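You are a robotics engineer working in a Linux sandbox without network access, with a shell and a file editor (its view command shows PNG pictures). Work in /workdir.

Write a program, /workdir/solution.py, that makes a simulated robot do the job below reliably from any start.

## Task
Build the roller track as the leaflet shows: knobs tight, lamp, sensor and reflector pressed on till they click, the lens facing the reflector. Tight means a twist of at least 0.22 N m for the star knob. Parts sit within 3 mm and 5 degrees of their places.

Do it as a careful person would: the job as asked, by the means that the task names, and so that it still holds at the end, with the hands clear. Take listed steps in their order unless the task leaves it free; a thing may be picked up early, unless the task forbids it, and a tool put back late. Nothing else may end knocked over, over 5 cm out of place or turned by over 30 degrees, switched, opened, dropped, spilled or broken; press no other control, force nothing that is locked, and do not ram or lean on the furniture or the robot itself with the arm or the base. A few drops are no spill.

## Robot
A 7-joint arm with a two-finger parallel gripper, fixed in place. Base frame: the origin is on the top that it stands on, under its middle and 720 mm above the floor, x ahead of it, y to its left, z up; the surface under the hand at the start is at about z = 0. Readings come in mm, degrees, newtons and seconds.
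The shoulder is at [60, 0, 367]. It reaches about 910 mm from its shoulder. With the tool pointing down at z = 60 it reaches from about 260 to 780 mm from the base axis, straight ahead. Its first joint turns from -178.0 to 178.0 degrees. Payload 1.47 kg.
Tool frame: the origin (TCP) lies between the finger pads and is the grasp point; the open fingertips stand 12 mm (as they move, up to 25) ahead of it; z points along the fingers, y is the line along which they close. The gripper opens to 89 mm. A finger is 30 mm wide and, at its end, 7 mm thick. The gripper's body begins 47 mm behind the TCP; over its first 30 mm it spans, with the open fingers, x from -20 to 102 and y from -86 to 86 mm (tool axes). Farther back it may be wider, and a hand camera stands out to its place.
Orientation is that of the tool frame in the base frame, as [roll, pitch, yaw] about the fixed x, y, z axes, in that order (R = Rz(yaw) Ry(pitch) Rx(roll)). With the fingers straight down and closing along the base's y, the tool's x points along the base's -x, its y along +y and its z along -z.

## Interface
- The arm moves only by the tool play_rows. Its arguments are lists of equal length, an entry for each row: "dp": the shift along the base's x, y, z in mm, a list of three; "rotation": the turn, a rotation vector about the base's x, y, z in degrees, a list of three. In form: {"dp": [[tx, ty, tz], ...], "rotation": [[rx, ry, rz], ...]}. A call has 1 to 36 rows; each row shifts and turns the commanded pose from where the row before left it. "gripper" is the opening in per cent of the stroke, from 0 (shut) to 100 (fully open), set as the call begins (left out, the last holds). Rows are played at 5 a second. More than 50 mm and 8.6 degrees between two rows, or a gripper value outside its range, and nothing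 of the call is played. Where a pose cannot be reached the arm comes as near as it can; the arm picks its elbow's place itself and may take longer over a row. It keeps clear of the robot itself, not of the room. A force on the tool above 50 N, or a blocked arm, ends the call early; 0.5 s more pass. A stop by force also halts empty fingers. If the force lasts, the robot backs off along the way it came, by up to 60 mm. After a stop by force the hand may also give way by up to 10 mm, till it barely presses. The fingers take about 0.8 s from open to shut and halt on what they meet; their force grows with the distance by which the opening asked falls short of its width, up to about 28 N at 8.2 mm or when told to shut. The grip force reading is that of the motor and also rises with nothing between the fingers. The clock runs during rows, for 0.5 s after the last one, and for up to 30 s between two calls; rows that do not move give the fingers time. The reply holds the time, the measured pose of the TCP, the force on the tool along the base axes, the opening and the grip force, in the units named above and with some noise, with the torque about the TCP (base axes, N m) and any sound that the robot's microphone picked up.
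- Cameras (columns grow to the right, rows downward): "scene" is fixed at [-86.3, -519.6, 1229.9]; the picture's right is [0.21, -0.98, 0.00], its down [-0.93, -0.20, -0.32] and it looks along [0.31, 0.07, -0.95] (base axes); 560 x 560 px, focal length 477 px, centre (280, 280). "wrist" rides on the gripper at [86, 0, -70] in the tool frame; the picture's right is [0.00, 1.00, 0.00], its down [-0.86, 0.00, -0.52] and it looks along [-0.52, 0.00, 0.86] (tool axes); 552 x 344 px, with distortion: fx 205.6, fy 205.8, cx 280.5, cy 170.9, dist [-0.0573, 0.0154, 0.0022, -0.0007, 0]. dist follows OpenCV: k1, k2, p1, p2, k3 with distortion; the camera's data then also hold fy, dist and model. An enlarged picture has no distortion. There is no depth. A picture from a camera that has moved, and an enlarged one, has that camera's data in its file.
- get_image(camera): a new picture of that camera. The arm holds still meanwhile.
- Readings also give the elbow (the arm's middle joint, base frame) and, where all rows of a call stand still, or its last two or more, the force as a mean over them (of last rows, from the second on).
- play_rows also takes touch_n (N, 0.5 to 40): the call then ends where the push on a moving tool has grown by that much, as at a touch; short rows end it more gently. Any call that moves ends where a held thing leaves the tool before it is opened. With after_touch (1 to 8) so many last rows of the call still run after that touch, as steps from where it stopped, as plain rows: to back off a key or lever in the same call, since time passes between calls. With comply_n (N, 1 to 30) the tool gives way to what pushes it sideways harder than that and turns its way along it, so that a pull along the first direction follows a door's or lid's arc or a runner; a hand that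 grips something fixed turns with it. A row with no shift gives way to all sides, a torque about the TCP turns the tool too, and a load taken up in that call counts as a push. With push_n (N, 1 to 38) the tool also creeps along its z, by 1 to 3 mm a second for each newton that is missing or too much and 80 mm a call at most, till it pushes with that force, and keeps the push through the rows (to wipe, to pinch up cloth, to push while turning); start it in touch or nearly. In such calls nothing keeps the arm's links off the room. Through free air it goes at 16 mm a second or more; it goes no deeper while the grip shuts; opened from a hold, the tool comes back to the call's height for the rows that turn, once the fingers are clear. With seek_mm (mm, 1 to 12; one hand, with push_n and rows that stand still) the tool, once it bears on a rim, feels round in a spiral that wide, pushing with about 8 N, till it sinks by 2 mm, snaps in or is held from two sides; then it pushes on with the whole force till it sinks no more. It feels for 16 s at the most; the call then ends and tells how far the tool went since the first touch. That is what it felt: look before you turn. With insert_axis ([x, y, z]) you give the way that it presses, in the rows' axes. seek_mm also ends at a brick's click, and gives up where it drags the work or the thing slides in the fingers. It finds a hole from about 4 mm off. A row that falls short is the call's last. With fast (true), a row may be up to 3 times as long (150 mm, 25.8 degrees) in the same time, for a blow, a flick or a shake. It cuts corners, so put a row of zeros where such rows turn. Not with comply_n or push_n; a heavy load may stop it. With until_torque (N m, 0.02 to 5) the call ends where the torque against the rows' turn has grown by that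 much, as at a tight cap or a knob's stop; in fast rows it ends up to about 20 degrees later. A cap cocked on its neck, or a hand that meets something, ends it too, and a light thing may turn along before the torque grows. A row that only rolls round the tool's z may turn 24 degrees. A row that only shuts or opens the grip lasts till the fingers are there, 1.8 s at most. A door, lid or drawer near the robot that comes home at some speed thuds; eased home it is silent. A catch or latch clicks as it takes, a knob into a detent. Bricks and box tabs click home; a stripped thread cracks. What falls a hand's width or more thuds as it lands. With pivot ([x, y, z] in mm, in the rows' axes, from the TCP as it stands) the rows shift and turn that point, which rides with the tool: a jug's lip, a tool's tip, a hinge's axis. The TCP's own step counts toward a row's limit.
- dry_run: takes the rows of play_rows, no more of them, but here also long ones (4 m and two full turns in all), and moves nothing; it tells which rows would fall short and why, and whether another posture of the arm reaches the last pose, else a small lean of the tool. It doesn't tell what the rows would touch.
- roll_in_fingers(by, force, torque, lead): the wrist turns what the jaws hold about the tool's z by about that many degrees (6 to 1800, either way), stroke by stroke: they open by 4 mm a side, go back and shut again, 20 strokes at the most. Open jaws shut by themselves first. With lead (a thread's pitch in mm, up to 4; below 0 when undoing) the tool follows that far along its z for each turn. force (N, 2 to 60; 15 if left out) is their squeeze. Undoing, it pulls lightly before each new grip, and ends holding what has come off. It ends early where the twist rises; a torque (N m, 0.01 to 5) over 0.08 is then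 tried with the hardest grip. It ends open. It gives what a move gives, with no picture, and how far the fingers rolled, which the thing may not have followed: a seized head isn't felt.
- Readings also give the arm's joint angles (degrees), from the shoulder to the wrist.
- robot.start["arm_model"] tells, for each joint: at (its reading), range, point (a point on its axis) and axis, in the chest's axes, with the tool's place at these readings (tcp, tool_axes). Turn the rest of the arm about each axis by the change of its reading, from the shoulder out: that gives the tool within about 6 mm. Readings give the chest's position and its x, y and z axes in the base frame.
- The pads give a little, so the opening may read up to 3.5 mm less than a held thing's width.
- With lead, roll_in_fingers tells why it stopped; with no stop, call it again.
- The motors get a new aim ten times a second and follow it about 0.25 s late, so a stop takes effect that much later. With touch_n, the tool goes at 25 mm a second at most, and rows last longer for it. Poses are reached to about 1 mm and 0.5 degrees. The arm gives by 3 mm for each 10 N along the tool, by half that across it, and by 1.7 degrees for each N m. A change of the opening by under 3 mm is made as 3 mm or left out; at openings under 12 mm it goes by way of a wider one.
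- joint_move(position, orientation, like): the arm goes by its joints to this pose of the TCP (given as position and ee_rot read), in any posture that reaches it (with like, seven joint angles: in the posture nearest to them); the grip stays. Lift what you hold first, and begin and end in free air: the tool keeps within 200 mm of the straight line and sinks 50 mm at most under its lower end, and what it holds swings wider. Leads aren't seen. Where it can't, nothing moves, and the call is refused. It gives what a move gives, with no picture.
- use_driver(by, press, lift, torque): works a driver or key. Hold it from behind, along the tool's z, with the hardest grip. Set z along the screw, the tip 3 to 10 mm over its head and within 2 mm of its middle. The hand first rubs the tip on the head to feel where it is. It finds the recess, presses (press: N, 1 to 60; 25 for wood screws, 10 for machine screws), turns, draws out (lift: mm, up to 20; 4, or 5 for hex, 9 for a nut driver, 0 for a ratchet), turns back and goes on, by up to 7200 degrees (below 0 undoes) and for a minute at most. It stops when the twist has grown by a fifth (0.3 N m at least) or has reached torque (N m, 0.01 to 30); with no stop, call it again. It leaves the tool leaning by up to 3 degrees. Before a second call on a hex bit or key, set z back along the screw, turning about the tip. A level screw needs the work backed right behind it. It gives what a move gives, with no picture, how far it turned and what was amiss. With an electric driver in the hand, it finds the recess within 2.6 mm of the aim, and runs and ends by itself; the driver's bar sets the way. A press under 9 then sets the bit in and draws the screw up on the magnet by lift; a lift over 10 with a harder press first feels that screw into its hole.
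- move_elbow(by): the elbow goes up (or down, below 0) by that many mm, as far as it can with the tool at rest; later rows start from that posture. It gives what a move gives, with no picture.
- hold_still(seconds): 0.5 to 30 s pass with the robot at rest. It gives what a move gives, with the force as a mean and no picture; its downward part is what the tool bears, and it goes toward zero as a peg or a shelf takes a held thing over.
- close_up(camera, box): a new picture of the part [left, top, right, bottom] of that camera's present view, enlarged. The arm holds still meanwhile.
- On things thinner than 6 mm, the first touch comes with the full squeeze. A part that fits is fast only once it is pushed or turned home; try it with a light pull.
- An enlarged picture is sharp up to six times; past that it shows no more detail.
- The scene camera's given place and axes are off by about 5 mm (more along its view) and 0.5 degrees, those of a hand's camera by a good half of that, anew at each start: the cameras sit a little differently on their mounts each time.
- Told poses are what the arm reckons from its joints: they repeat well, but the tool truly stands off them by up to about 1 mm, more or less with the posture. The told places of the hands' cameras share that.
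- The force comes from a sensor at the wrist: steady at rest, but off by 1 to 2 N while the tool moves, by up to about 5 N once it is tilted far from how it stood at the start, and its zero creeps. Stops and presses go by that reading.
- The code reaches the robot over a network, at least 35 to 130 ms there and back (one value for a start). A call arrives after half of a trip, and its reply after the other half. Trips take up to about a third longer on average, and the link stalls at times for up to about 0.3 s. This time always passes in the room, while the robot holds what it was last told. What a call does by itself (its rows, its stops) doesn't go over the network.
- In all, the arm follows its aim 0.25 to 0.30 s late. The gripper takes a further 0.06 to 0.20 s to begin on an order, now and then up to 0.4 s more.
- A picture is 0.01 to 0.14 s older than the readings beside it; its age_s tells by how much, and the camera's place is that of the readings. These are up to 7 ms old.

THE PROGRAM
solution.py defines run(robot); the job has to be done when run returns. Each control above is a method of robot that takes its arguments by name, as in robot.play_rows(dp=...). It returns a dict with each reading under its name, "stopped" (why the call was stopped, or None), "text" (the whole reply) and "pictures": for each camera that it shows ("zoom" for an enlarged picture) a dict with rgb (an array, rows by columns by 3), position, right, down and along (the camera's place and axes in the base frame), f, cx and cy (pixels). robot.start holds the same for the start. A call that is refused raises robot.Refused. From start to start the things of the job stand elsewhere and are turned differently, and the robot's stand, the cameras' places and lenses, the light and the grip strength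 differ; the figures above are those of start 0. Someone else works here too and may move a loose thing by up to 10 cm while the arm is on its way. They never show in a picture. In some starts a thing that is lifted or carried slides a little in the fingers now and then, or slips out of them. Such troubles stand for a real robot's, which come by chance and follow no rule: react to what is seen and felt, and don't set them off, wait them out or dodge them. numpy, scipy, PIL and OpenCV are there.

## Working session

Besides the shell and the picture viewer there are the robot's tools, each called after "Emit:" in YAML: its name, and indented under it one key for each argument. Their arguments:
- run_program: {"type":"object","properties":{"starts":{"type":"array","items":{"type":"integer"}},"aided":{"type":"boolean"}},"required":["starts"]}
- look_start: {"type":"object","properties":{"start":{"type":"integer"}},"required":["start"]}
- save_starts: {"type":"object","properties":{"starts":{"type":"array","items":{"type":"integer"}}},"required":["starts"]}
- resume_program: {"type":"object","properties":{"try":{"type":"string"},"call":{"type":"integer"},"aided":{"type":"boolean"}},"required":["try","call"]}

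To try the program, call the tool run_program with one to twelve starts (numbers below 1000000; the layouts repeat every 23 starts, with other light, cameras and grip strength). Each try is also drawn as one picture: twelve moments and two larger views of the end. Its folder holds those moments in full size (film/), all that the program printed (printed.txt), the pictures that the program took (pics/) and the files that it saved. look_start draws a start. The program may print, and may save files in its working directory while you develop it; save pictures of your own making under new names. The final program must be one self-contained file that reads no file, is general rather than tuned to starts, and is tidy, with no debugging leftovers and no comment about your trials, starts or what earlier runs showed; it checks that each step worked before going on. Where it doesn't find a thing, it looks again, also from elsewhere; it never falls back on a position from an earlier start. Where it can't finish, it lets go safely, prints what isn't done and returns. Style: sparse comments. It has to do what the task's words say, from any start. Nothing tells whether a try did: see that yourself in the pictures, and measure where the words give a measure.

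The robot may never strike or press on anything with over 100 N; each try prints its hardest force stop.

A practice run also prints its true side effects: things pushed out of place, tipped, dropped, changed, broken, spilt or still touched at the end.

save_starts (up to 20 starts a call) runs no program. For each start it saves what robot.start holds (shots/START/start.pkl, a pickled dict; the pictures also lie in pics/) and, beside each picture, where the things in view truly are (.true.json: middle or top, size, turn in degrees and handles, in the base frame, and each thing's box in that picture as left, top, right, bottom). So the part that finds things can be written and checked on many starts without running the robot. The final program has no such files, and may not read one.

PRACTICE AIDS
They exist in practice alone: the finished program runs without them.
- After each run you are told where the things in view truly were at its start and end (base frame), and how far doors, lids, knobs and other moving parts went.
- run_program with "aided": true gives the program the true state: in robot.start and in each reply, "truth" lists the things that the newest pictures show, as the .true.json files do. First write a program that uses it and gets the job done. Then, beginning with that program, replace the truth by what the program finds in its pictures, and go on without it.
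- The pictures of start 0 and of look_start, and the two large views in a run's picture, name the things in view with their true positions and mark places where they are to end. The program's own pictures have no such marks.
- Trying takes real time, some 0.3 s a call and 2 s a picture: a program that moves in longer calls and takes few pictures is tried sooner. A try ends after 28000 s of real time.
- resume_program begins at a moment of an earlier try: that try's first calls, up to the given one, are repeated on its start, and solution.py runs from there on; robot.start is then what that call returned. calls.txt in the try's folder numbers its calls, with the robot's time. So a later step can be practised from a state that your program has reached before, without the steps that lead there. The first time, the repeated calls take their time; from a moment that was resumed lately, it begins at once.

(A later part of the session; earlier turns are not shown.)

```bash
cd /workdir && cat src/f_plan.py
```

```text
# ---------------------------------------------------------------- planning

BACK_OFF = 75.0
REGRIP, DRAG, RIGHTING = 6.0, 7.0, 25.0  # the costs of setting a part down anew, of dragging it, and of each turn toward upright
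ROUGH = 11.0
STEEPEST = 58.0


class Hold:
    """Where the pads take a part: a point, the line across (or the axis of a round piece), the width there,
    and how far the fingertips pass that point. A hold with a max_tilt is good for fitting the part.
    Its style is "flat", "round", "rough" (the part may turn as the fingers shut) or "scrape" (they slide on the table).
    A part that is held by its very end may hang down, by as much as its droop."""

    def __init__(self, centre, line, width, bites, cost=0.0, max_tilt=-1, style="flat", droop=0):
        self.centre, self.line, self.width = np.array(centre, float), line, width
        self.bites, self.cost, self.max_tilt, self.style, self.droop = bites, cost, max_tilt, style, droop
        self.least = 8 if style == "rough" else 0.6 * width
        self.floor, self.spares = (-2, (22, 14)) if style == "scrape" else (1.9, (22, 32, 14, 9))

    def arc(self, place):
        """The shifts from a place through which a drooping part is laid down there, over its free end."""
        lever = self.droop * place[:3, 0] * np.sign(self.centre[0])
        angles = np.radians(range(90, 29, -15)) if self.droop else []
        return [1.15 * (np.cos(a) - 1) * lever + 0.95 * np.sin(a) * self.droop * Z for a in angles]


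ROLLER_HOLDS = [Hold((x, 0, 0), X, 30, (11, 8, 5.5), abs(x) / 10, 30 if abs(x) < 30 else -1, "round")
                for x in (0, 15, -15, 32, -32, 47, -47)]
ROLLER_HOLDS += [Hold((x, 0, 0), X, 8, (9, 6), abs(x) / 10, style="round", droop=130) for x in (72.5, -72.5, 75, -75)]
HOLDS = {
    "steel roller": ROLLER_HOLDS,
    "brake roller": ROLLER_HOLDS,
    "guide rail": [Hold((x, -20, 14), Y, 4, (5, 2, -1, -4), abs(x) / 12, -1 if x else 48) for x in (0, 25, -25, 50, -50)]
    + [Hold((x, 12, 1.5), Z, 3, (8, 4), abs(x) / 12) for x in (0, 40, -40)]
    + [Hold((x, 0, 2.45), unit((0, 9, -1)), 44.3, [1], 5 + abs(x) / 5, style="scrape") for x in (0, 30, -30)],
    "star knob": [Hold((0, 0, 28), Z, 30, (6, 3, 0.5), 0, 24, "round"), Hold((0, 0, 24), Z, 30, (12, 6), 0.5, style="round"),
                  Hold((0, 0, 9), Z, 16, (6, 3), style="round")],
    "end stop": [Hold((x, 0, 30), Y, 24, (16, 10, 4, 0), abs(x) / 10, -1 if x else 24) for x in (0, 20, -20, 42, -42)]
    + [Hold((x, 0, 22.5), Z, 45, (8, 4), 1) for x in (15, -15)],
    "reflector": [Hold((0, 0.1, 41), Y, 9, (15, 11, 7, 3), 0, 30), Hold((0, 0, 36), X, 30, (12, 7, 3), 1),
                  Hold((0, 0, 40), Z, 26, (12, 7), 2.5, style="round")],
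    "light sensor": [Hold((0, 0, 38), X, 22, (18, 13, 8, 3), 0, 30), Hold((0, 1.8, 33), Y, 35, (12, 7, 3), 1),
                     Hold((0, 0, 36), Z, 30, (12, 7), 2.5, style="round")],
    "signal lamp": [Hold((0, 0, 28), Z, 30, (10, 7, 4), 0, 24, "round")],
}
SYMMETRY = {"steel roller": 180, "brake roller": 180, "end stop": 180, "star knob": 15, "signal lamp": 15}


def rough_holds(thing, yaw):
    """Holds across the top of a small part's outline, for where it lies wedged."""
    if thing.is_long:
        return
    points = part_points(thing.kind, True)
    depths = (points @ thing.T[2, :3]).max() - points @ thing.T[2, :3]
    for way, depth in itertools.product(yaw + np.arange(0, 180, 15), (26, 19, 13, 8)):
        axes = thing.T[:3, :3].T @ turn(Z, way)
        top = points[depths < depth] @ axes
        low, high = top.min(0), top.max(0)
        yield Hold(axes @ (low + high) / 2, axes[:, 0], high[0] - low[0], [depth / 2], ROUGH + (26 - depth) / 3, style="rough")


def crowding(gap):
    return 8 / gap - 1 if gap > 0.7 else np.inf


def strain(q):
    """The cost of a posture with the wrist nearly straight, where the arm winds itself up, or with the elbow shut."""
    return 2 * ramp(q[5], 22, -8) + ramp(q[3], 171, 177) + max(0, abs(q[6]) - 130) / 30


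def tool_poses(kind, in_hand, place):
    """The tool's poses that put a held part at a place."""
    in_hand = unrolled(in_hand, -Z) if "roller" in kind else in_hand
    return [place @ flat(0, 0, 0, yaw) @ inv(in_hand) for yaw in range(0, 360, SYMMETRY.get(kind, 360))]


class Grasp:
    """The tool's pose and opening for taking a part, and the rest on which the part can then be set down."""

    def __init__(self, T, hold, opening, in_hand, direct, rest, lift, cost):
        self.T, self.hold, self.opening, self.in_hand = T, hold, opening, in_hand
        self.direct, self.rest, self.lift, self.cost = direct, rest, lift, cost

    @property
    def above(self):
        return shifted(self.T, -BACK_OFF * self.T[:3, 2])


class World:
    """What is known of the table, and which moves it allows."""

    def __init__(self, kin, frame, ground, fixtures):
        self.kin, self.frame, self.ground = kin, frame, ground
        self.fixtures = [(STAND, np.eye(4))] + fixtures
        self.things = []
        self.hardships = {}

    @property
    def middle(self):
        return put(self.frame, (40, 0, 0))

    def bodies(self, *without):
        return [(FRAME_BULK, self.frame), *self.fixtures] + [(t.bulk, t.T) for t in self.things if t not in without]

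    def loose(self, kind=None):
        return [t for t in self.things if not t.fitted and kind in (None, t.kind)]

    def in_frame(self, thing):
        return clearance(thing.points, [(FRAME_SPACE, self.frame)], 1) < 0

    def missing(self, kind):
        return KINDS[kind].count - sum(t.kind == kind for t in self.things)

    def masks(self):
        return [body for body in self.fixtures if body[0] is not TRAY_BULK]

    def lookalikes(self, kind, *without):
        """The pieces of known things that have a kind's colours."""
        tones = KINDS[kind].tones.replace("white", "steel").split()
        return [(s, t.T) for t in self.things if t not in without
                for s in t.shape.solids if s.tone.replace("white", "steel") in tones]

    def search(self, views, kind, centre, half, count, *without):
        """Where parts of a kind may lie, best first. Known things are blanked out, unless that leaves nothing clear."""
        found, alike = [], self.lookalikes(kind, *without)
        for masks in [alike, []] if alike else [[]]:
            chart = Chart(views, centre, half, 3 if half < 250 else 4, self.masks() + masks)
            found += search(chart, kind, self.bodies(*without), count, self.ground.holds(chart.xy))
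            if any(t.score > KINDS[kind].clear for t in found):
                break
        return sorted(found, key=lambda t: -t.score)

    def intrusion(self, points):
        """How deep the points reach into things that have no name."""
        return max(0.0, (self.ground.chart.at(self.ground.clutter, points) - points[:, 2]).max())

    def posture(self, T, seed=None):
        q = self.kin.solve(T, seed) if self.kin.may_reach(T) else None
        if q is None:
            return None
        forearm = np.linspace(*self.kin.forward(q)[1][[3, 5]], 8)
        return q if clearance(forearm, self.fixtures[1:], 70) > 65 else None

    def elbow_room(self, T):
        return clearance(T[None, :3, 3], [body for body in self.fixtures if body[0] is WALL], 300)

    def reaches(self, *poses):
        return all(self.posture(T) is not None for T in poses)

    def is_free(self, T, opening=STROKE):
        return self.reaches(T) and clearance(put(T, hand_points(opening, False)), self.bodies(), 20) >= 20

    def viewpoints(self, point):
        """Tool poses and openings with which the camera sees a point from three sides."""
        offset = point - self.kin.shoulder
        for spins in ((-115, -70, -160), (0, 35, -35), (115, 70, 160)):
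            for side, spin, lean, distance in itertools.product((0, 20, -20), spins, (0, 18, -18, 34, 48), (140, 200)):
                T = self.kin.from_polar(heading(offset), norm(offset[:2]), point[2], side, -lean, spin) @ pose((25, 0, -distance))
                in_sight = clearance(np.linspace(put(T, CAMERA), point, 20)[:-3], self.masks(), 8) >= 8
                if opening := in_sight and next((w for w in (STROKE, 20) if self.is_free(T, w)), None):
                    yield T, opening
                    break

    def hardship(self, thing, target):
        """The least that fitting a part at a target costs. Near the shoulder, the hand has to be tilted for it."""
        key, hold, best = target.tobytes(), HOLDS[thing.kind][0], 9.0
        if key not in self.hardships:
            square = pose(hold.centre, DOWN @ turn(Z, 90 * ((hold.line @ X == 1) != (hold.style == "round"))))
            tilts = sorted(range(-hold.max_tilt, hold.max_tilt + 1, 6), key=abs)
            for tilt, yaw, bite in itertools.product(tilts, (0, 180), hold.bites):
                if abs(tilt) / 10 < best - 0.3:
                    tool = square @ flat(0, 0, 0, yaw) @ pose(R=turn(Y, tilt)) @ pose((0, 0, bite - tip_depth(hold.width)))
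                    cost = self.seating(thing, inv(tool), hold.width, target)[0]
                    best = min(best, cost + abs(tilt) / 10 + (hold.bites[0] - bite) / 4)
            self.hardships[key] = best
        return self.hardships[key]

    def stances(self, thing, hardship, worst):
        """Rows of (cost, hold, tool axes, lean, slide along the pads, whether good for fitting, rest), cheapest first."""
        rows, axes, level = [], thing.T[:3, :3], thing.rest[1]
        for hold in [*HOLDS[thing.kind], *rough_holds(thing, heading(self.frame[:3, 0]))]:
            line, leans, tilts = axes @ hold.line, range(-36, 37, 6), range(-180, 180, 6)
            slides = (0, 4, -4, 8, -8, 12, -12) if level else [0] if thing.is_long else (0, 7, -7)
            if hold.style == "rough":
                across, leans, tilts = [(line, 0), (-line, 0)], (0, 12, -12), range(-48, 49, 12)
                slides = (0, 4, -4, 8, -8, 12, -12)
            elif hold.style == "round" and abs(line[2]) > 0.7:
                off_lobes = 0.06 * (thing.kind == "star knob")
                across = [(axes @ turn(Z, a) @ Y, off_lobes * abs(wrap(a, 60))) for a in range(0, 360, 15)]
                leans = range(-18, 19, 6)
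            elif hold.style == "round":
                across = [(s * turn(line, a) @ unit(np.cross(line, Z)), abs(a) / 12) for a in range(-32, 33, 8) for s in (1, -1)]
                leans = [0]
            else:
                across = [(line, 0), (-line, 0)] * int(abs(line[2]) < 0.7)
                leans = [0] if hold.style == "scrape" else leans
            for (y, cost), tilt in itertools.product(across, tilts):
                z = -Z if hold.style == "rough" else unit(np.cross(y, np.cross(y, axes @ (Z + 0.001 * X))))
                R = np.c_[np.cross(y, z), y, z] @ turn(Y, tilt)
                slant = angle(R[:, 2], -Z + y[2] * y)
                if slant > STEEPEST:
                    continue
                reach = {"rough": 0, "scrape": STEEPEST + 7}.get(hold.style, STEEPEST)
                rests = [rest for rest in KINDS[thing.kind].rests if reach and angle(R[:, 2] @ axes, rest[0]) < reach]
                rest = min(rests + [(-axes[2], level + 0.01)], key=lambda rest: rest[1])
                cost += hold.cost + slant / 10 + RIGHTING * rest[1] + 4 * abs(y @ axes @ rest[0]) * (level > 0)
                for lean, slide in itertools.product(leans, slides) if cost - hardship < worst else ():
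                    fits = abs(tilt) <= hold.max_tilt and not slide
                    extra = abs(lean) / 5 + (lean / 12) ** 2 + abs(slide) / 4 + (-hardship if fits else REGRIP)
                    rows.append((cost + extra, hold, R, lean, slide, fits, rest))
        return sorted(rows, key=lambda row: row[0])

    def grasp(self, thing, target=None, ignore=(), near=None, worst=36.0):
        """The best way to take a thing; direct if it can be fitted at the target in that grip."""
        bodies = [(bulk, T) for bulk, T in self.bodies(thing, *ignore) + thing.felt
                  if norm(put(T, bulk.centre) - thing.centre) < bulk.radius + 380]
        best, seats, hardship = None, {}, 0 if target is None else self.hardship(thing, target)
        worst += RIGHTING * thing.rest[1]
        for cost, hold, R, lean, slide, fits, rest in self.stances(thing, hardship, worst):
            if cost >= worst:
                break
            square, hand = pose(put(thing.T, hold.centre), R), hand_points(round(hold.width))
            if near is not None:
                cost += min(angle(R[:, 0], near[:3, 0]) / 100, 0.8)
            for bite in hold.bites:
                offset = pose((slide, 0, bite - tip_depth(hold.width)))
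                T, in_hand = square @ pose(R=turn(X, lean)) @ offset, inv(square @ offset) @ thing.T
                total = cost + (hold.bites[0] - bite) / 4 + 5 * sum(row_count(T, failed, 10) < 1.5 for failed in thing.failed)
                if total >= worst or not self.kin.may_reach(T):
                    continue
                shut = put(T, hand)
                if shut[:, 2].min() < hold.floor or total + crowding(clearance(shut[::5], bodies, 8)) >= worst:
                    continue
                drop = max(0, 1.9 - put(tool_poses(thing.kind, in_hand, resting(thing.kind, rest[0]))[0], hand)[:, 2].min())
                if drop > 6 or clearance(hand_points(round(hold.width) + 9), [(thing.shape, in_hand)], 2) < 1.4:
                    continue
                total += drop / 2
                direct = fits and target is not None
                if direct:
                    key = id(hold), bite, *(in_hand[:3, :3] @ hold.line if hold.style == "round" else in_hand.ravel()).round(2)
                    if key not in seats:
                        seats[key] = self.seating(thing, in_hand, hold.width, target)[0]
                    direct = seats[key] < REGRIP
                    total += seats[key] if direct else REGRIP + hardship
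                fit_cost, opening = self.entry(thing, T, hold, bodies, worst - total) if total < worst else (0, None)
                if opening is None:
                    continue
                q = self.posture(T)
                if q is None or self.posture(shifted(T, -BACK_OFF * T[:3, 2]), q) is None:
                    break
                lift_cost, lift = self.exit(thing, T, shut, q, bodies, 0.15 * (hold.style == "rough"))
                total += fit_cost + lift_cost + strain(q)
                if total < worst:
                    worst, best = total, Grasp(T, hold, opening, in_hand, direct, rest, lift, total)
        return best

    def entry(self, thing, T, hold, bodies, worst):
        """The cost and the opening with which the fingers get down round a thing."""
        best = worst, None
        shut = clearance(put(T, hand_points(round(hold.width))), bodies, 8)
        for spare in hold.spares if crowding(shut) < worst else ():
            opening = round(hold.width + spare)
            points = swept(put(T, hand_points(opening)), -T[:3, 2], [0, 7, 16, 30, 50, BACK_OFF])
            own = clearance(points[points[:, 2] < 120], [(thing.bulk, thing.T)], 8)
            cost = 0.5 * crowding(own + 1) + (spare != 22) * 0.1
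            if cost < best[0]:
                cost += crowding(clearance(points, bodies, shut)) + min(self.intrusion(points), 80) / 10
                cost += min(self.intrusion(put(T, hand_points(opening + 22, False))), 40) / 25
                best = min(best, (cost, opening), key=lambda pair: pair[0])
        return best

    def exit(self, thing, T, hand, q, bodies, give):
        """The cost and the shifts of the lift: where something is close over or beside the part, it moves aside on the way."""
        body = thing.points + give * (thing.centre - thing.points)
        body = body[gaps(body, bodies, 1) > 0]  # a peg may stand in it
        points, best = np.vstack([hand[::2], body]), (np.inf, None)
        needed = clearance(points, bodies, 2) - 1
        asides = [9 * Z + turn(Z, yaw) @ X * distance for distance in (4, 10, 18, 32) for yaw in range(0, 360, 45)]
        can_rise, shares = clearance(swept(points, Z, (3, 6, 9)), bodies, 2) >= needed, np.linspace(0, 1, 4)
        for aside in [9 * Z] + asides:
            first = 9 * Z if can_rise else aside / 4
            cost = norm(aside[:2]) / 16 + 2.5 * sum(norm(aside - snag) < 8 for snag in thing.snags)
            if cost < best[0] - 0.3 and clearance(swept(points + first, aside - first, shares), bodies, 2) >= needed:
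                gap = clearance(swept(points + aside, Z, np.arange(3, 58, 3)), bodies, 7)
                cost += crowding(gap + 1) if gap > 0 else 7 - 6 * gap if gap > -1.8 else np.inf
                top = aside + (BACK_OFF - 9) * Z
                if cost < best[0] and (raised := self.posture(shifted(T, top), q)) is not None:
                    best = min(best, (cost + 3 * ramp(raised[3], 171, 177), (first, aside, top)), key=lambda pair: pair[0])
        return best

    def fingertips(self, thing):
        """The tool's poses with the shut fingertips on top of a thing, the most upright first."""
        bodies, hand, body, poses = self.bodies(thing), hand_points(0), thing.points, []
        offsets = np.outer((0, 25, -25, 50, -50), X) if thing.is_long else np.outer((0, 17, -17), Z)
        if thing.kind == "guide rail" and thing.is_upright:
            offsets = [(0, 12, 0), (0, 18, 0), (50, 14, 0), (-50, 14, 0)]
        leans = [(0, 0), *itertools.product((15, 30, 42), range(0, 360, 45))]
        for (lean, swing), offset, yaw in itertools.product(leans, offsets, (90, 270, 0, 180)):
            spot = put(thing.T, thing.shape.centre + offset)
            spot[2] = body[norm((body - spot)[:, :2]) < 14, 2].max(initial=3)
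            R = turn(turn(Z, swing) @ X, lean) @ turn(Z, heading(thing.T[:3, 0]) + yaw) @ DOWN
            T = pose(spot, R) @ pose((0, 0, -tip_depth(0)))
            T = shifted(T, Z * (spot[2] - put(T, hand)[:, 2].min()))
            if clearance(swept(put(T, hand), Z, range(0, 51, 10)), bodies, 4) > 3 and self.reaches(T, shifted(T, 50 * Z)):
                poses.append(T)
                if len(poses) > 15:
                    break
        return poses

    def drag(self, thing, target, worst):
        """The tool's pose and the shift that best drag a thing to where it is easier to grip, or None.
        Rubber clings and small things topple or roll, so for them that is a last resort."""
        bodies, body, best = self.bodies(thing), thing.points, None
        price = DRAG * (1 + (thing.kind == "brake roller") + 2 * (not thing.is_long)) + 4 * thing.drags
        if body[:, 2].min() > 9 or worst < price + 1:
            return None
        needed, starts = clearance(body, bodies, 1) - 2, self.fingertips(thing)
        along, square = heading(thing.T[:3, 0]), heading(self.frame[:3, 0])
        for yaw in [along, along + 180, *(square + np.arange(0, 360, 30))]:
            if thing.is_long and thing.kind != "guide rail" and abs(wrap(yaw - along, 180)) > 7:
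                continue
            for shift in np.outer((25, 45, 70, 100), turn(Z, yaw) @ X):
                cost, moved = price + norm(shift) / 40, Thing(thing.kind, shifted(thing.T, shift))
                moved.bumps = [(moved.centre, body) for body in thing.felt]
                if cost >= worst or clearance(swept(body, shift, np.linspace(0.1, 1, 16)), bodies, 1) < needed:
                    break
                T = next((T for T in starts if self.reaches(shifted(T, shift), shifted(T, shift + 50 * Z))
                          and clearance(swept(put(T, hand_points(0)), shift, np.linspace(0, 1, 8)), bodies, 4) > 3), None)
                if T is None or not self.ground.holds(moved.points).all():
                    break
                if grasp := self.grasp(moved, target, [thing], worst=min(worst - cost, 18)):
                    worst, best = cost + max(grasp.cost - RIGHTING * thing.rest[1], 0) - 0.3, (T, shift)
        return best

    def obstacle(self, thing, target, worst):
        """The loose neighbour whose removal would make a thing much easier to take, or None."""
        body = thing.points
        apart = {other: clearance(body, [(other.bulk, other.T)], 70) for other in self.loose() if other is not thing}
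        near = [other for other in sorted(apart, key=apart.get) if apart[other] < 70]
        for other in near[:3] if worst > 20 else ():
            if self.grasp(thing, target, [other], worst=min(worst - 14, 12)) and self.grasp(other, worst=14):
                return other
        return None

    def seat_cost(self, thing, T, width):
        """How hard it is for the hand to come down to a pose and let go there, and the last joint's angle."""
        q = self.posture(T)
        above = None if q is None else self.posture(shifted(T, 45 * Z), q)
        if above is None:
            return np.inf, 0
        points = swept(put(T, hand_points(round(width) + 10)), Z, [0, 12, 30])
        cramped = ramp(np.minimum(above - self.kin.limits[:, 0], self.kin.limits[:, 1] - above)[:6].min(), 3, 0)
        return crowding(1 + clearance(points, self.bodies(thing), 7)) / 3 + 1.5 * cramped, q[6]

    def seating(self, thing, in_hand, width, target, near=None):
        """The cost and the tool's pose for fitting a held part at the target; the cost is infinite if it can't be."""
        if thing.kind == "star knob":
            T, span = self.stroke(thing, in_hand, target)
            return (240 / span - 1) / 2 if span else np.inf, T
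        rows = []
        for T in tool_poses(thing.kind, in_hand, target):
            cost, roll = self.seat_cost(thing, T, width)
            rows.append((cost + max(0, abs(roll) - 110) / 30 + (0 if near is None else abs(roll - near) / 150), T))
        return min(rows, key=lambda row: row[0])

    def stroke(self, knob, in_hand, target):
        """The tool's pose at which the longest clockwise stroke on a knob begins, and that stroke's angle."""
        poses = tool_poses(knob.kind, in_hand, target)[::-1]
        step = 360 // len(poses)
        free = [self.seat_cost(knob, T, 34)[0] < 2 for T in poses] * 2
        runs = [(free[k:k + len(poses)] + [False]).index(False) - 1 for k in range(len(poses))]
        first = int(np.argmax(runs))
        span = int(np.clip(runs[first] * step // 60 * 60, 0, 240))
        return poses[(first + (runs[first] - span // step) // 2) % len(poses)], span

    def parking(self, thing, in_hand, grasp, target):
        """The tool's pose that sets a held part down on the bare table, where it is easy to take, and the part's; or None."""
        chart, bodies = self.ground.chart, self.bodies(thing)
        free = (self.ground.clutter == 0) & (self.ground.top > 0) & ~chart.covered(bodies, [2, 15, 30, TOP - 2, 80], 4)
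        free &= ~chart.covered([(FRAME_SPACE, self.frame)], [TOP + 2], 4)
        room = cv2.distanceTransform(free.astype("u1"), cv2.DIST_L2, 3) * chart.cell
        spots = chart.xy[::2, ::2][room[::2, ::2] > 30]
        outward, is_lying = spots - self.kin.shoulder[:2], grasp.rest[1] > 0
        handy = ((norm(spots - thing.centre[:2]) + norm(spots - self.frame[:2, 3])) / 300
                 + np.clip(np.abs(norm(outward) - 470 - 30 * is_lying) - 130 + 90 * is_lying, 0, None) / 15)
        rest = resting(thing.kind, grasp.rest[0])
        half = np.abs(put(rest, thing.shape.vertices)[:, :2]).max(0)
        spine = np.outer(np.linspace(-1, 1, 9), half - half.min())
        rows = []
        for yaw in range(0, 360, 15):
            least = chart.at(room, spots[:, None] + spine @ turn(Z, yaw)[:2, :2].T).min(1) - half.min()
            cost = handy + np.clip(60 - least, 0, None) / 8 + 4 * np.clip(unit(outward) @ turn(Z, yaw)[:2] @ rest[:3, 2], 0, 1)
            rows += [(cost[k], flat(*spots[k], 0, yaw) @ rest) for k in np.argsort(cost)[:900:10] if least[k] > 12]
        best, awkward = (np.inf, None), list(thing.bad_places)
        for cost, place in sorted(rows, key=lambda row: row[0]):
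            if cost >= best[0] or len(awkward) > 40:
                break
            if any(norm((place - other)[:3, 3]) < 50 and norm(rotvec(place @ inv(other))) < 25 for other in awkward):
                continue
            T = tool_poses(thing.kind, in_hand, place)[0]
            q, arc = self.posture(T), grasp.hold.arc(place)
            if q is None or any(self.posture(shifted(T, away), q) is None for away in (BACK_OFF * Z, -BACK_OFF * T[:3, 2], *arc)):
                continue
            hand = put(T, hand_points(round(grasp.hold.width) + 20, False))
            points = np.vstack([swept(hand, Z, [0, 30, BACK_OFF]), swept(hand, -T[:3, 2], [30, BACK_OFF])]
                               + [hand + shift for shift in arc]
                               + [put(place, part_points(thing.kind)) + shift * [1, 1, 0.2] for shift in arc])
            cost += 3 * crowding(clearance(points, bodies, 20) / 2.5) + self.intrusion(points) / 5
            cost += abs(q[6]) / 150 + 3 * strain(q)
            if cost < best[0] - 0.2:
                if self.grasp(Thing(thing.kind, place), target, [thing], worst=5 - 5 * is_lying) is None:
                    awkward.append(place)
                    cost += 20
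                best = min(best, (cost, (T, place)), key=lambda row: row[0])
        return best[1]

    def route(self, start, roll, goal, load, bodies, lowest=0):
        """The lowest clear path round the shoulder between two poses, for the load's points (tool frame), or None."""
        q = self.kin.solve(goal)
        if q is None:
            return None
        a, b = self.kin.polar(start, roll), self.kin.polar(goal, q[6])

        def margins(poses):
            points = np.vstack([put(T, load) for T in poses])
            return np.array([min(clearance(points, bodies, 16), points[:, 2].min(), 16 - self.intrusion(points) / 4),
                             clearance(points, [body for body in bodies if body[0] is LEAFLET_BULK], 45)])

        needed = np.minimum(margins([start]), margins([goal])) - 1.5
        radii = (0, 280) if min(a[1], b[1]) < 270 else [0]
        ways = [(0, 0, 0), *itertools.product((120, 150, 190, 240, 300, 350, 410), radii, (0, 1))]
        for berth, (height, radius, bulge) in itertools.product((45, 14), [way for way in ways if way[0] >= lowest]):
            knots = [a, a.copy(), (a + b) / 2, b.copy(), b]
            for knot in knots[1:4]:
                knot[1:3] = np.maximum(knot[1:3], (radius, height))
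            if bulge:
                knots[2][[1, 3, 4]] = 420, 0, 0
            line = [a]
            for u, v in zip(knots, knots[1:]):
                count = np.abs((v - u) * [np.radians(max(u[1], v[1])), 1, 1, 3, 3, 2.5]).max() / 24
                line += list(np.linspace(u, v, int(np.ceil(count)) + 1)[1:])
            poses = [self.kin.from_polar(*x) for x in line[1:]] or [goal]
            if np.any(margins(poses) < np.minimum(needed, (16, berth))):
                continue
            seed = q
            for T in poses[:0:-2]:
                seed = self.posture(T, seed * [1, 1, 0, 1, 1, 1, 1])
                if seed is None and (seed := self.posture(T)) is None:
                    break
            else:
                return poses
        return None
```

```bash
cd /workdir && cat src/c_view.py && cat dev.py
```

```text
# ---------------------------------------------------------------- pictures and pose fitting

def ramp(x, zero, one):
    return np.clip((x - zero) / (one - zero), 0, 1)


def grey(rg, bg):
    return ramp(bg - rg, 0.08, 0.16) * ramp(bg - rg, 0.52, 0.42) * ramp(np.abs(bg + rg), 0.22, 0.14)


# How well a colour suits each name, from its brightness and its red and blue against green, all relative to the table.
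TONES = {
    "blue": lambda lum, rg, bg: ramp(bg, 0.22, 0.30) * ramp(rg, -0.16, -0.23),
    "yellow": lambda lum, rg, bg: ramp(bg, -0.26, -0.37) * ramp(rg, 0.28, 0.20) * ramp(rg, -0.12, -0.04),
    "orange": lambda lum, rg, bg: ramp(bg, -0.2, -0.33) * ramp(rg, 0.22, 0.32),
    "red": lambda lum, rg, bg: ramp(rg, 0.25, 0.42) * ramp(bg, -0.26, -0.14),
    "green": lambda lum, rg, bg: ramp(rg + bg, -0.22, -0.38) * ramp(rg, -0.14, -0.26),
    "black": lambda lum, rg, bg: np.maximum(grey(rg, bg) * ramp(lum, -0.05, -0.25),
                                            ramp(lum, -1.0, -1.3) * ramp(np.abs(rg) + np.abs(bg), 0.5, 0.35)),
    "cap": lambda lum, rg, bg: grey(rg, bg) * ramp(lum, 0.1, -0.15),
    "steel": lambda lum, rg, bg: grey(rg, bg) * ramp(lum, -0.5, -0.2),
    "white": lambda lum, rg, bg: grey(rg, bg) * ramp(lum, -0.6, -0.3),
    "wood": lambda lum, rg, bg: ramp(bg - rg, -0.11, -0.19) * ramp(bg - rg, -0.55, -0.45) * ramp(np.abs(bg + rg), 0.24, 0.17),
    "table": lambda lum, rg, bg: ramp(np.abs(bg - rg + 0.02), 0.15, 0.10) * ramp(np.abs(bg + rg), 0.14, 0.09),
}
GLOSSY = {"steel": 5, "orange": 8}  # the width of the rim in which they mirror the surroundings


def lookup(image, pixels):
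    p = np.clip(pixels, -1, 9999).astype("f4").reshape(len(pixels), -1, 2)
    values = cv2.remap(image, p[..., 0], p[..., 1], cv2.INTER_LINEAR, borderMode=cv2.BORDER_REPLICATE)
    return values.reshape(pixels.shape[:-1] + image.shape[2:])


def log_colour(rgb):
    """Brightness and two colour differences, all as logarithms."""
    return np.log(rgb + 10) @ np.array([[1 / 3, 1, 0], [1 / 3, -1, -1], [1 / 3, 0, 1]], "f4")


class View:
    """An undistorted picture with its camera; mount is the correction to the camera's told place."""

    def __init__(self, picture, mount=None, tool=None, width=None):
        self.rgb = picture["rgb"]
        self.smooth = cv2.GaussianBlur(self.rgb.astype("f4"), (0, 0), 0.8)
        self.f = picture["f"]
        self.middle = np.array([picture["cx"], picture["cy"]]) - 0.5
        self.size = np.array(self.rgb.shape[1::-1])
        u, _, vt = np.linalg.svd(np.array([picture[k] for k in ("right", "down", "along")], float).T)
        self.told = pose(picture["position"], u @ vt)
        self.mount = np.eye(4) if mount is None else mount
        self.tool, self.width = tool, width
        self.table = np.zeros(3)
        self.tones = {}

    @property
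    def T(self):
        return self.told @ self.mount

    @property
    def eye(self):
        return self.T[:3, 3]

    def project(self, points):
        c = put(inv(self.T), points)
        return self.middle + self.f * c[..., :2] / np.maximum(c[..., 2:], 1e-3)

    def rays(self, pixels):
        xy = (np.asarray(pixels, float) - self.middle) / self.f
        return np.concatenate([xy, np.ones_like(xy[..., :1])], -1) @ self.T[:3, :3].T

    def on_level(self, pixels, z):
        rays = self.rays(pixels)
        return self.eye + rays * ((z - self.eye[2]) / np.minimum(rays[..., 2:], -1e-3))

    def inside(self, pixels, margin=0):
        return np.all((pixels >= margin) & (pixels <= self.size - 1 - margin), -1)

    def shows(self, points, margin=0):
        return self.inside(self.project(points), margin) & (put(inv(self.T), points)[..., 2] > 25)

    def depth(self, rays, blockers):
        """The multiple of each ray at which it meets the hand or one of the blockers."""
        result = np.full(len(rays), np.inf)
        hand = [] if self.tool is None else [(finger_shape(self.width), self.tool)]
        for shape, T in [*blockers, *hand]:
            result = np.minimum(result, shape.entry(put(inv(T), self.eye), rays @ T[:3, :3]))
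        return result

    def hidden(self, points, blockers):
        rays = points - self.eye
        return self.depth(rays, blockers) < 1 - 1.5 / norm(rays)

    def veils(self, pieces):
        """Blockers right before the lens that cover the pieces, and a little round them."""
        grown = [put(T, s.vertices + 4 * np.sign(s.vertices - s.centre)) for s, T in pieces]
        return [(Solid(self.eye + 0.1 * (points - self.eye)), np.eye(4)) for points in grown]

    def clear_of(self, blockers):
        """A coarse picture that is 1 where neither the hand nor a blocker shows."""
        grid = np.dstack(np.meshgrid(*[np.arange(0, n + 5, 6) for n in self.size]))
        free = np.isinf(self.depth(self.rays(grid.reshape(-1, 2)), blockers)).reshape(grid.shape[:2])
        return cv2.erode(free.astype("f4"), np.ones((2, 2)))

    def tone(self, names, pixels):
        if names not in self.tones:
            colour = np.moveaxis(log_colour(self.smooth) - self.table.astype("f4"), -1, 0)
            self.tones[names] = np.round(255 * np.max([TONES[name](*colour) for name in names.split()], 0)).astype("u1")
        return lookup(self.tones[names], pixels) / np.float32(255)

    def sample(self, pixels):
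        return log_colour(lookup(self.smooth, pixels))


class Edges:
    """For points on a shape's edges: the edges that a picture shows near them, as offsets along the normal."""

    def __init__(self, view, shape, T, reach, blockers=(), spacing=7, pick=None):
        self.view = view
        eye = put(inv(T), view.eye)
        depth = max(norm(eye - shape.centre), 60)
        points, along, side, length, tone, contour = shape.outline(eye, spacing * depth / view.f)
        world = put(T, points)
        keep = view.shows(world, 3)
        if pick is not None:
            keep &= pick(points, tone, contour)
        keep[keep] = ~view.hidden(world[keep], blockers)
        self.count = int(keep.sum())
        if self.count < 6:
            self.count = 0
            return
        self.points, self.tone, self.contour, world = points[keep], tone[keep], contour[keep], world[keep]
        self.start = view.project(world)
        tangent = view.project(world + 0.1 * along[keep] @ T[:3, :3].T) - self.start
        self.weight = np.minimum(norm(tangent) * 10 * length[keep] / spacing, 1.5)
        tangent = unit(tangent)
        self.normal = tangent[:, ::-1] * [1, -1]
        outward = view.project(world + 0.1 * side[keep] @ T[:3, :3].T) - self.start
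        self.normal *= np.where(np.sum(self.normal * outward, 1) < 0, -1, 1)[:, None]
        self.scale = view.f / put(inv(view.T), world)[:, 2]
        half = int(np.clip(reach * np.median(self.scale), 4, 70)) + 3
        steps = np.arange(-half, half + 1.0)
        line = self.start[:, None] + steps[:, None] * self.normal[:, None]
        rgb = np.mean([lookup(view.smooth, line + k * tangent[:, None]) for k in (-2, 0, 2)], 0)
        profile = log_colour(rgb)
        change = norm(rgb[:, 2:] - rgb[:, :-2])
        before, here, after = change[:, :-2], change[:, 1:-1], change[:, 2:]
        contrast = norm((profile[:, 3:-1] - profile[:, 1:-3]) * [1, 1.5, 1.5])
        strength = contrast ** 2 / (contrast ** 2 + 0.07 ** 2) * ((here >= before) & (here > after))
        strength *= view.inside(line[:, 2:-2], 1) * self.likeness(profile)
        offset = steps[2:-2] + 0.5 * (before - after) / np.minimum(before - 2 * here + after, -1e-6)
        best = np.argsort(-strength, 1)[:, :6]
        self.strength = np.take_along_axis(strength, best, 1)
        self.offset = np.where(self.strength > 0, np.take_along_axis(offset, best, 1), 0)

    def likeness(self, profile):
        """On the contour and round a roller's cap, favours steps from the thing's own colour to another."""
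        result = np.full((self.count, profile.shape[1] - 4), 0.6)
        for tone in set(self.tone) & set(TONES):
            rows = (self.tone == tone) & (self.contour | (tone == "cap"))
            if not rows.any():
                continue
            own = np.pad(TONES[tone](*np.moveaxis(profile[rows] - self.view.table, -1, 0)), ((0, 0), (1, 1)), "edge")
            brighter = profile[rows, 4:, 0] - profile[rows, :-4, 0]
            if tone == "cap":
                result[rows] = 0.02 + 3 * own[:, :-6] * ramp(brighter, 0.03, 0.15)
            elif tone in GLOSSY:
                span = int(GLOSSY[tone] * np.median(self.scale)) + 1
                inward = cv2.dilate(own, np.ones((1, span)), anchor=(span - 1, 0))
                result[rows] = 0.1 + 1.9 * inward[:, :-6] * (1 - 0.9 * own[:, 5:-1])
            else:
                step = own[:, :-6] * (1 - 0.75 * own[:, 6:])
                if tone == "black":  # it takes on the hue of bright things nearby
                    dark = ramp(profile[rows, :-4, 0] - self.view.table[0], -0.2, -0.5)
                    step = np.maximum(step, 0.7 * ramp(brighter, 0.2, 0.5) * dark)
                result[rows] = 0.1 + 0.9 * step
        return result

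    def moved(self, T):
        return np.sum((self.view.project(put(T, self.points)) - self.start) * self.normal, 1)

    def pull(self, T, blur):
        """How far each point is from its likeliest edge (px), and how sure that is."""
        gap = self.offset - self.moved(T)[:, None]
        sigma = np.maximum(blur * self.scale, 0.9)
        odds = self.strength * np.exp(-0.5 * (gap / sigma[:, None]) ** 2)
        total = odds.sum(1)
        return (odds * gap).sum(1) / (total + 1e-9), total / (total + 0.15) * self.weight, sigma

    def support(self, T, within=0.5):
        gap = self.offset - self.moved(T)[:, None]
        slack = np.maximum(within * self.scale, 1.2)[:, None]
        mirrored = (2.5 * self.scale * (self.tone == "steel"))[:, None]
        near = (gap < slack) & (gap > -slack - mirrored) & (self.strength > 0.12)
        return np.sum(near.any(1) * self.weight), self.weight.sum()


def refine(edges_of, pose_of, x, spread, reach, rounds=3):
    """Fits the parameters x, each held to zero by its spread; pose_of(x) gives the pose and sets any camera correction."""
    x, spread = np.array(x, float), np.array(spread, float)
    free = np.flatnonzero(spread > 0)
    blurs = np.geomspace(reach / 2, 0.25, rounds * 4).reshape(rounds, 4)
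    sets, H = [], np.diag(1 / spread[free] ** 2)
    for row in blurs:
        sets = [e for e in edges_of(pose_of(x), max(2.5 * row[0], 2)) if e.count]
        if not sets:
            break
        for blur in row:
            T = pose_of(x)
            gap, sure, sigma = (np.concatenate(c) for c in zip(*[e.pull(T, blur) for e in sets]))
            base = np.concatenate([e.moved(T) for e in sets])
            J = np.empty((len(base), len(free)))
            for column, k in enumerate(free):
                T = pose_of(x + 0.01 * (np.arange(len(x)) == k))
                J[:, column] = (np.concatenate([e.moved(T) for e in sets]) - base) / 0.01
            weighted = J.T * (sure / sigma ** 2)
            H = weighted @ J + np.diag(1 / spread[free] ** 2)
            x[free] += np.linalg.solve(H, weighted @ gap - x[free] / spread[free] ** 2)
    T = pose_of(x)
    found, total = np.sum([e.support(T) for e in sets] + [(0, 1e-6)], 0)
    return x, found / total, total


def fit(views, shape, T, spread, reach, blockers=(), about=None, rounds=3):
    """Refines a pose. The spreads are along and about the axes of the pose 'about' (default: level, at the shape's middle)."""
    about = pose(put(T, shape.centre)) if about is None else about
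    rest = inv(about) @ T

    def pose_of(x):
        return about @ twist(x) @ rest

    def edges_of(now, within):
        return [Edges(v, shape, now, within, blockers) for v in views]

    x, quality, amount = refine(edges_of, pose_of, np.zeros(6), spread, reach, rounds)
    return pose_of(x), quality, amount


def agreement(views, shape, T, blockers=()):
    """How far the shape's visible pieces have their own colours in the pictures; small pieces count too."""
    grid = np.dstack(np.meshgrid(*[np.linspace(0, 1, 36)] * 2)).reshape(-1, 2)
    tones = np.array([s.tone for s in shape.solids], object)
    sums = {tone: np.array([0, 1e-6]) for tone in tones if tone}
    for view in views:
        pixels = view.project(put(T, shape.vertices))
        low, high = np.clip(pixels.min(0), 0, view.size - 1), np.clip(pixels.max(0), 0, view.size - 1)
        pixels = low + grid * (high - low)
        rays = view.rays(pixels)
        depths = np.array([s.entry(put(inv(T), view.eye), rays @ T[:3, :3]) for s in shape.solids])
        seen = depths.min(0) < view.depth(rays, blockers)
        for tone in sums:
            own = seen & (tones[depths.argmin(0)] == tone)
            if own.any():
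                sums[tone] += np.array([view.tone(tone, pixels[own]).sum(), own.sum()]) * np.prod(high - low)
    hits, area = np.transpose(list(sums.values()))
    return np.average(hits / area, weights=area ** 0.35)
import glob,pickle,numpy as np,cv2
from sh import sheet
np.set_printoptions(precision=2,suppress=True,linewidth=170)
def source(): return '\n\n'.join(open(f).read() for f in sorted(glob.glob('/workdir/src/*.py')))
def load(r): return [p if p['rgb'].ndim==3 else p|dict(rgb=cv2.imdecode(p['rgb'],1)) for p in pickle.load(open((glob.glob(f'/workdir/runs/{r}/shots.pkl')+glob.glob(f'/workdir/runs/{r}*/shots.pkl'))[0],'rb'))]
for f in sorted(glob.glob('/workdir/src/*.py')): exec(compile(open(f).read(),f,'exec'))
def draw(v,items,k=1,blockers=()):
    im=cv2.resize(v.rgb,None,fx=k,fy=k,interpolation=cv2.INTER_CUBIC).copy()
    for shape,T in items:
        eye=put(inv(T),v.eye); P,_,_,_,_,con=shape.outline(eye,5*norm(eye-shape.centre)/v.f/k); P=put(T,P)
        ok=~v.hidden(P,blockers)&(put(inv(v.T),P)[:,2]>20); uv=(v.project(P[ok])+.5)*k-.5
        for (a,b),c in zip(uv,con[ok]):
            if 0<=a<im.shape[1] and 0<=b<im.shape[0]: cv2.circle(im,(int(a*16),int(b*16)),12,(0,255,0) if c else (255,0,255),-1,cv2.LINE_AA,4)
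    return im
from truth import TRUTH, frame_of
def views_of(r):
    out=[]
    for p in load(r):
        v=View(p,p.get('mount'),p['tool'],p['width']); v.table=p.get('table',np.zeros(3)); out.append(v)
    return out
def true_pose(n,x,y,z,yaw):
    if 'roller' in n: return flat(x,y,z,yaw+90)
    if n=='light sensor': return flat(x,y,0,yaw)@pose((0,-2.5,0))
    return flat(x,y,0,yaw)
def crop(v,items,centre,half=90,size=300,blockers=()):
    s=v.f/norm(v.eye-centre); k=size/(2*half*s); c=(v.project(centre)+.5)*k-.5
    im=draw(v,items,k,blockers); return cv2.getRectSubPix(im,(size,size),(float(c[0]),float(c[1])))
class Lazy:
    def __init__(self,run): self.S=pickle.load(open(f'/workdir/runs/{run}/shots.pkl','rb'))
    def __getitem__(self,k):
        if isinstance(k,slice): return [self[i] for i in range(*k.indices(len(self.S)))]
        p=self.S[k]; v=View(p|dict(rgb=cv2.imdecode(p['rgb'],1)),p['mount'],p['tool'],p['width']); v.table=p['table']; return v
```

```bash
cd /workdir && grep -n "def calibrate" -A48 src/d_find.py && grep -n "def nearest_views" -A14 src/d_find.py && grep -n "def find_frame" -A36 src/d_find.py && cat truth.py | head -40; cat exp10.py; ls runs | tail -20
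```

```text
305:def calibrate(views, frame, reach, pick=None, blockers=()):
306-    def pose_of(x):
307-        views[0].mount[:] = twist(x[3:])
308-        return frame @ flat(x[0], x[1], 0, x[2])
309-
310-    def edges_of(now, within):
311-        return [Edges(v, FRAME, now, within, blockers, 10, pick) for v in views]
312-
313-    x, quality, _ = refine(edges_of, pose_of, np.r_[0, 0, 0, untwist(views[0].mount)], [9, 9, 2, 2, 2, 3, 0.3, 0.3, 0.3], reach)
314-    log("   calibrate", np.round(x, 2), round(quality, 2))
315-    return pose_of(x), quality
316-
317-
318-def find_fixtures(ground, frame):
319-    """Standing leaflets, the wall that they back onto and the roller tray, as (bulk, pose)."""
320-    chart, found = ground.chart, []
321-    inner = [(-208, 208, 2, 26), (-208, -180, 0, 90), (180, 208, 0, 90)]
322-    outer = [(-210, 210, -36, -6), (220, 260, -10, 60), (-260, -220, -10, 60)]
323-    inland = cv2.erode(ground.top, np.ones((15, 15))) > 0
324-    for contrast, T in chart.peaks("white", 0, inner, outer, range(0, 360, 5), 2, inland):
325-        T, quality, _ = fit(nearest_views(chart.views, LEAFLET, T, [], 6), LEAFLET, T, [12, 12, 0, 0, 0, 4], 20, about=T)
326-        log("   leaflet", np.round(T[:2, 3]), round(heading(T[:3, 0])), round(contrast, 2), round(quality, 2))
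327-        if contrast > 0.55:
328-            found.append((LEAFLET_BULK, T))
329-    found += [(WALL, T) for _, T in found[:1]]
330-    for contrast, T in chart.peaks("wood", 6, *blob(262, 184), range(0, 180, 5), 1, inland, 0.08):
331-        T, quality, _ = fit(nearest_views(chart.views, TRAY, T, []), TRAY, T, [10, 10, 0, 0, 0, 4], 14, [(FRAME_BULK, frame)])
332-        log("   tray", np.round(T[:2, 3]), round(heading(T[:3, 0])), round(contrast, 2), round(quality, 2))
333-        if quality > 0.3:
334-            found.append((TRAY_BULK, T))
335-    return found
152:def nearest_views(views, shape, T, blockers, count=4):
153-    """The views that show the most of a shape."""
154-    shares = [shown(view, shape, T, blockers) for view in views]
155-    worth = [share ** 2 * view.f / norm(view.eye - put(T, shape.centre)) * (share > 0.25) for view, share in zip(views, shares)]
156-    return [views[k] for k in np.argsort(worth)[::-1][:count] if worth[k] > 0]
157-
158-
159-def match(views, kind, guesses, blockers, reach=12):
160-    """The best fit of a part from the guessed poses. A roller may lie on the tray."""
161-    shape = SHAPES[kind]
162-    views = nearest_views(views, shape, guesses[0], blockers)
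163-    raised = ("roller" in kind) * (1 if len(views) > 1 else 0.3)
164-    spread = [reach, reach, 4 * raised, 0, 10 * raised, 20 * (kind != "signal lamp")]
165-    best = Thing(kind, guesses[0], 0.0)
166-    for T in guesses if views else []:
287:def find_frame(views, centre):
288-    """The frame's pose, or None. Also corrects the hand camera's place, which all the views share."""
289-    chart = Chart(views, centre, 550, 5)
290-    inner = [(-200, 200, 62, 100), (-200, 200, -100, -62)]
291-    outer = [(-150, 150, -25, 25), (-200, 200, 125, 150), (-200, 200, -150, -125), (220, 245, -100, 100), (-245, -220, -100, 100)]
292-    for _, T in chart.peaks("blue", TOP - 4, inner, outer, range(0, 180, 3), 1):
293-        views = nearest_views(views, FRAME, T, [], 10)
294-        T = calibrate(views, T @ pose((-12, 0, 0)), 26, lambda points, tone, contour: contour & (np.abs(points[:, 0]) < 160))[0]
295-        guesses = [T @ flat(12 + slide, 0, 0, yaw) @ pose((-12, 0, 0)) for yaw in (0, 180) for slide in range(-30, 31, 10)]
296-        fits = [fit(views, FRAME, guess, [10, 4, 0, 0, 0, 1], 12) for guess in guesses]
297-        log("   frames", [(round(heading(T[:3, 0])), round(float(q * agreement(views, FRAME, T)), 2)) for T, q, _ in fits])
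298-        T = max(fits, key=lambda row: row[1] * agreement(views, FRAME, row[0]))[0]
299-        T, quality = calibrate(views, calibrate(views, T, 10)[0], 3)
300-        if quality > 0.5:
301-            return T
302-    return None
303-
304-
305-def calibrate(views, frame, reach, pick=None, blockers=()):
306-    def pose_of(x):
307-        views[0].mount[:] = twist(x[3:])
308-        return frame @ flat(x[0], x[1], 0, x[2])
309-
310-    def edges_of(now, within):
311-        return [Edges(v, FRAME, now, within, blockers, 10, pick) for v in views]
312-
313-    x, quality, _ = refine(edges_of, pose_of, np.r_[0, 0, 0, untwist(views[0].mount)], [9, 9, 2, 2, 2, 3, 0.3, 0.3, 0.3], reach)
314-    log("   calibrate", np.round(x, 2), round(quality, 2))
315-    return pose_of(x), quality
316-
317-
318-def find_fixtures(ground, frame):
319-    """Standing leaflets, the wall that they back onto and the roller tray, as (bulk, pose)."""
320-    chart, found = ground.chart, []
321-    inner = [(-208, 208, 2, 26), (-208, -180, 0, 90), (180, 208, 0, 90)]
322-    outer = [(-210, 210, -36, -6), (220, 260, -10, 60), (-260, -220, -10, 60)]
323-    inland = cv2.erode(ground.top, np.ones((15, 15))) > 0
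import numpy as np
K=['steel roller']*5+['brake roller']+['guide rail']*2+['end stop']+['star knob']*4+['light sensor','reflector','signal lamp']
RAW={
0:"63 -297 15 29;195 -17 21 -90;195 -79 21 -90;428 110 15 74;351 -17 21 -90;351 -79 21 -90;356 -370 11 -90;422 -752 11 -142;171 -669 23 -72;233 -309 18 -79;-42 -552 18 148;66 -405 18 -145;76 -483 18 144;232 -375 25 -17;579 -490 27 94;244 -781 26 -93",
1:"245 95 21 -90;245 33 21 -90;245 -29 21 -90;552 85 15 -59;386 31 21 171;297 -320 15 15;422 -253 11 -94;466 -578 11 -18;398 -744 23 178;428 -454 18 48;260 -648 18 -145;236 -717 18 39;81 -757 18 -48;160 -450 25 -138;257 -446 27 55;151 -600 26 85",
2:"272 -78 15 -87;245 33 21 -90;102 -248 15 179;472 168 15 70;401 33 21 -90;401 -29 21 -90;429 -247 11 -101;430 -579 11 93;278 -276 23 174;267 -786 18 -71;268 -391 18 137;320 -554 18 -137;76 -571 18 -134;566 -528 25 0;163 -557 27 2;204 -640 26 17",
3:"245 195 21 -90;245 133 21 -90;245 71 21 -90;562 176 15 97;401 133 21 -90;401 71 21 -90;434 -146 11 86;452 -465 11 -90;364 -418 23 -91;360 -535 18 27;306 -330 18 165;98 -275 18 -34;130 -444 18 -159;227 -522 25 68;134 -675 27 -22;550 -613 26 -151",
4:"245 95 21 -90;58 -196 15 -55;324 -83 15 90;420 142 20 4;401 33 21 -90;287 -222 15 -25;428 -272 11 -96;431 -637 11 -169;86 -664 23 82;106 -332 18 27;93 -475 18 107;312 -453 18 -113;314 -354 18 -129;231 -725 25 -108;232 -588 27 -170;360 -766 26 22",
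5:"245 95 21 -90;245 33 21 -90;89 -263 15 131;401 95 21 -90;401 33 21 -90;401 -29 21 -90;420 -223 11 -84;500 -607 11 -97;68 -621 23 -170;424 -479 18 -6;240 -549 18 -53;134 -541 18 170;355 -726 18 155;63 -358 25 84;127 -597 27 -47;152 -482 26 -64",
6:"177 170 21 -45;221 126 21 -45;414 -28 15 10;365 412 15 -79;331 236 21 -45;375 192 21 -45;550 75 11 -42;863 -80 11 116;381 -305 23 92;358 -172 18 -160;514 -387 18 129;623 -448 18 -120;658 -340 18 -38;734 -149 25 -149;567 -158 27 53;736 -384 26 -143",
7:"245 95 21 -90;245 33 21 -90;245 -29 21 -90;401 95 21 -90;401 33 21 -90;401 -29 21 -90;440 -229 11 -84;449 -622 11 -88;283 -388 23 52;90 -289 18 6;139 -720 18 147;215 -607 18 34;129 -445 18 37;121 -774 25 66;134 -579 27 -62;594 -513 26 135",
8:"245 95 21 -90;570 132 15 -42;245 -29 21 -90;401 95 21 -90;401 33 21 -90;401 -29 21 -90;439 -311 11 86;507 -633 11 -114;283 -637 23 29;190 -773 18 175;116 -472 18 -134;109 -573 18 106;264 -356 18 -5;196 -603 25 168;324 -421 27 -7;356 -562 26 12",
9:"245 95 21 -90;133 -216 15 20;230 -63 21 -50;431 171 15 72;401 33 21 -90;418 -76 15 -90;447 -271 11 -94;534 -645 11 139;271 -656 23 -155;294 -760 18 113;105 -452 18 145;274 -414 18 -32;63 -697 18 129;177 -610 25 -29;164 -560 27 173;359 -749 26 132",
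10:"216 -188 15 -147;185 91 21 -45;229 47 21 -45;305 358 15 72;295 201 21 -45;339 157 21 -45;487 49 11 -51;797 -197 11 -40;552 -565 23 92;587 -489 18 146;336 -224 18 -98;704 -497 18 -113;707 -254 18 160;707 -355 25 173;486 -356 27 178;449 -126 26 0",
11:"245 95 21 -90;245 33 21 -90;278 -273 15 -157;401 95 21 -90;401 33 21 -90;343 -76 18 103;427 -260 11 -91;451 -688 11 150;74 -348 23 165;151 -610 18 74;134 -520 18 164;268 -664 18 -163;78 -474 18 -179;144 -357 25 -179;97 -747 27 -167;183 -721 26 125"}
TRUTH={k:[(n,*map(float,s.split())) for n,s in zip(K,v.split(';'))] for k,v in RAW.items()}
def frame_of(k):
    k%=23
    if k==0: return (234,-339,-90)
    if k==3: return (284,-189,-90)
    if k in(6,10):
        t=np.array(TRUTH[k][4][1:3]); d=np.array([284-401,-289-33]); c=np.sqrt(.5)
        return (t[0]+c*(d[0]-d[1]),t[1]+c*(d[0]+d[1]),-45)
    return (284,-289,-90)
def run(robot):
    job = Job(Counted(robot)); JOB.append(job)
    job.survey(); checkpoint(job, 0); dump()
    print('frame', job.world.frame[:3, 3].round(2), round(heading(job.world.frame[:3, 0]), 2), 'mount', untwist(job.arm.mount).round(2))
    job.finish()
035_start85
035_start86
035_start87
035_start88
035_start89
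035_start90
035_start91
036_start38
037_start38
038_start30
039_start30
040_start103
040_start107
040_start108
040_start92
040_start93
040_start94
040_start95
040_start96
041_start95
```

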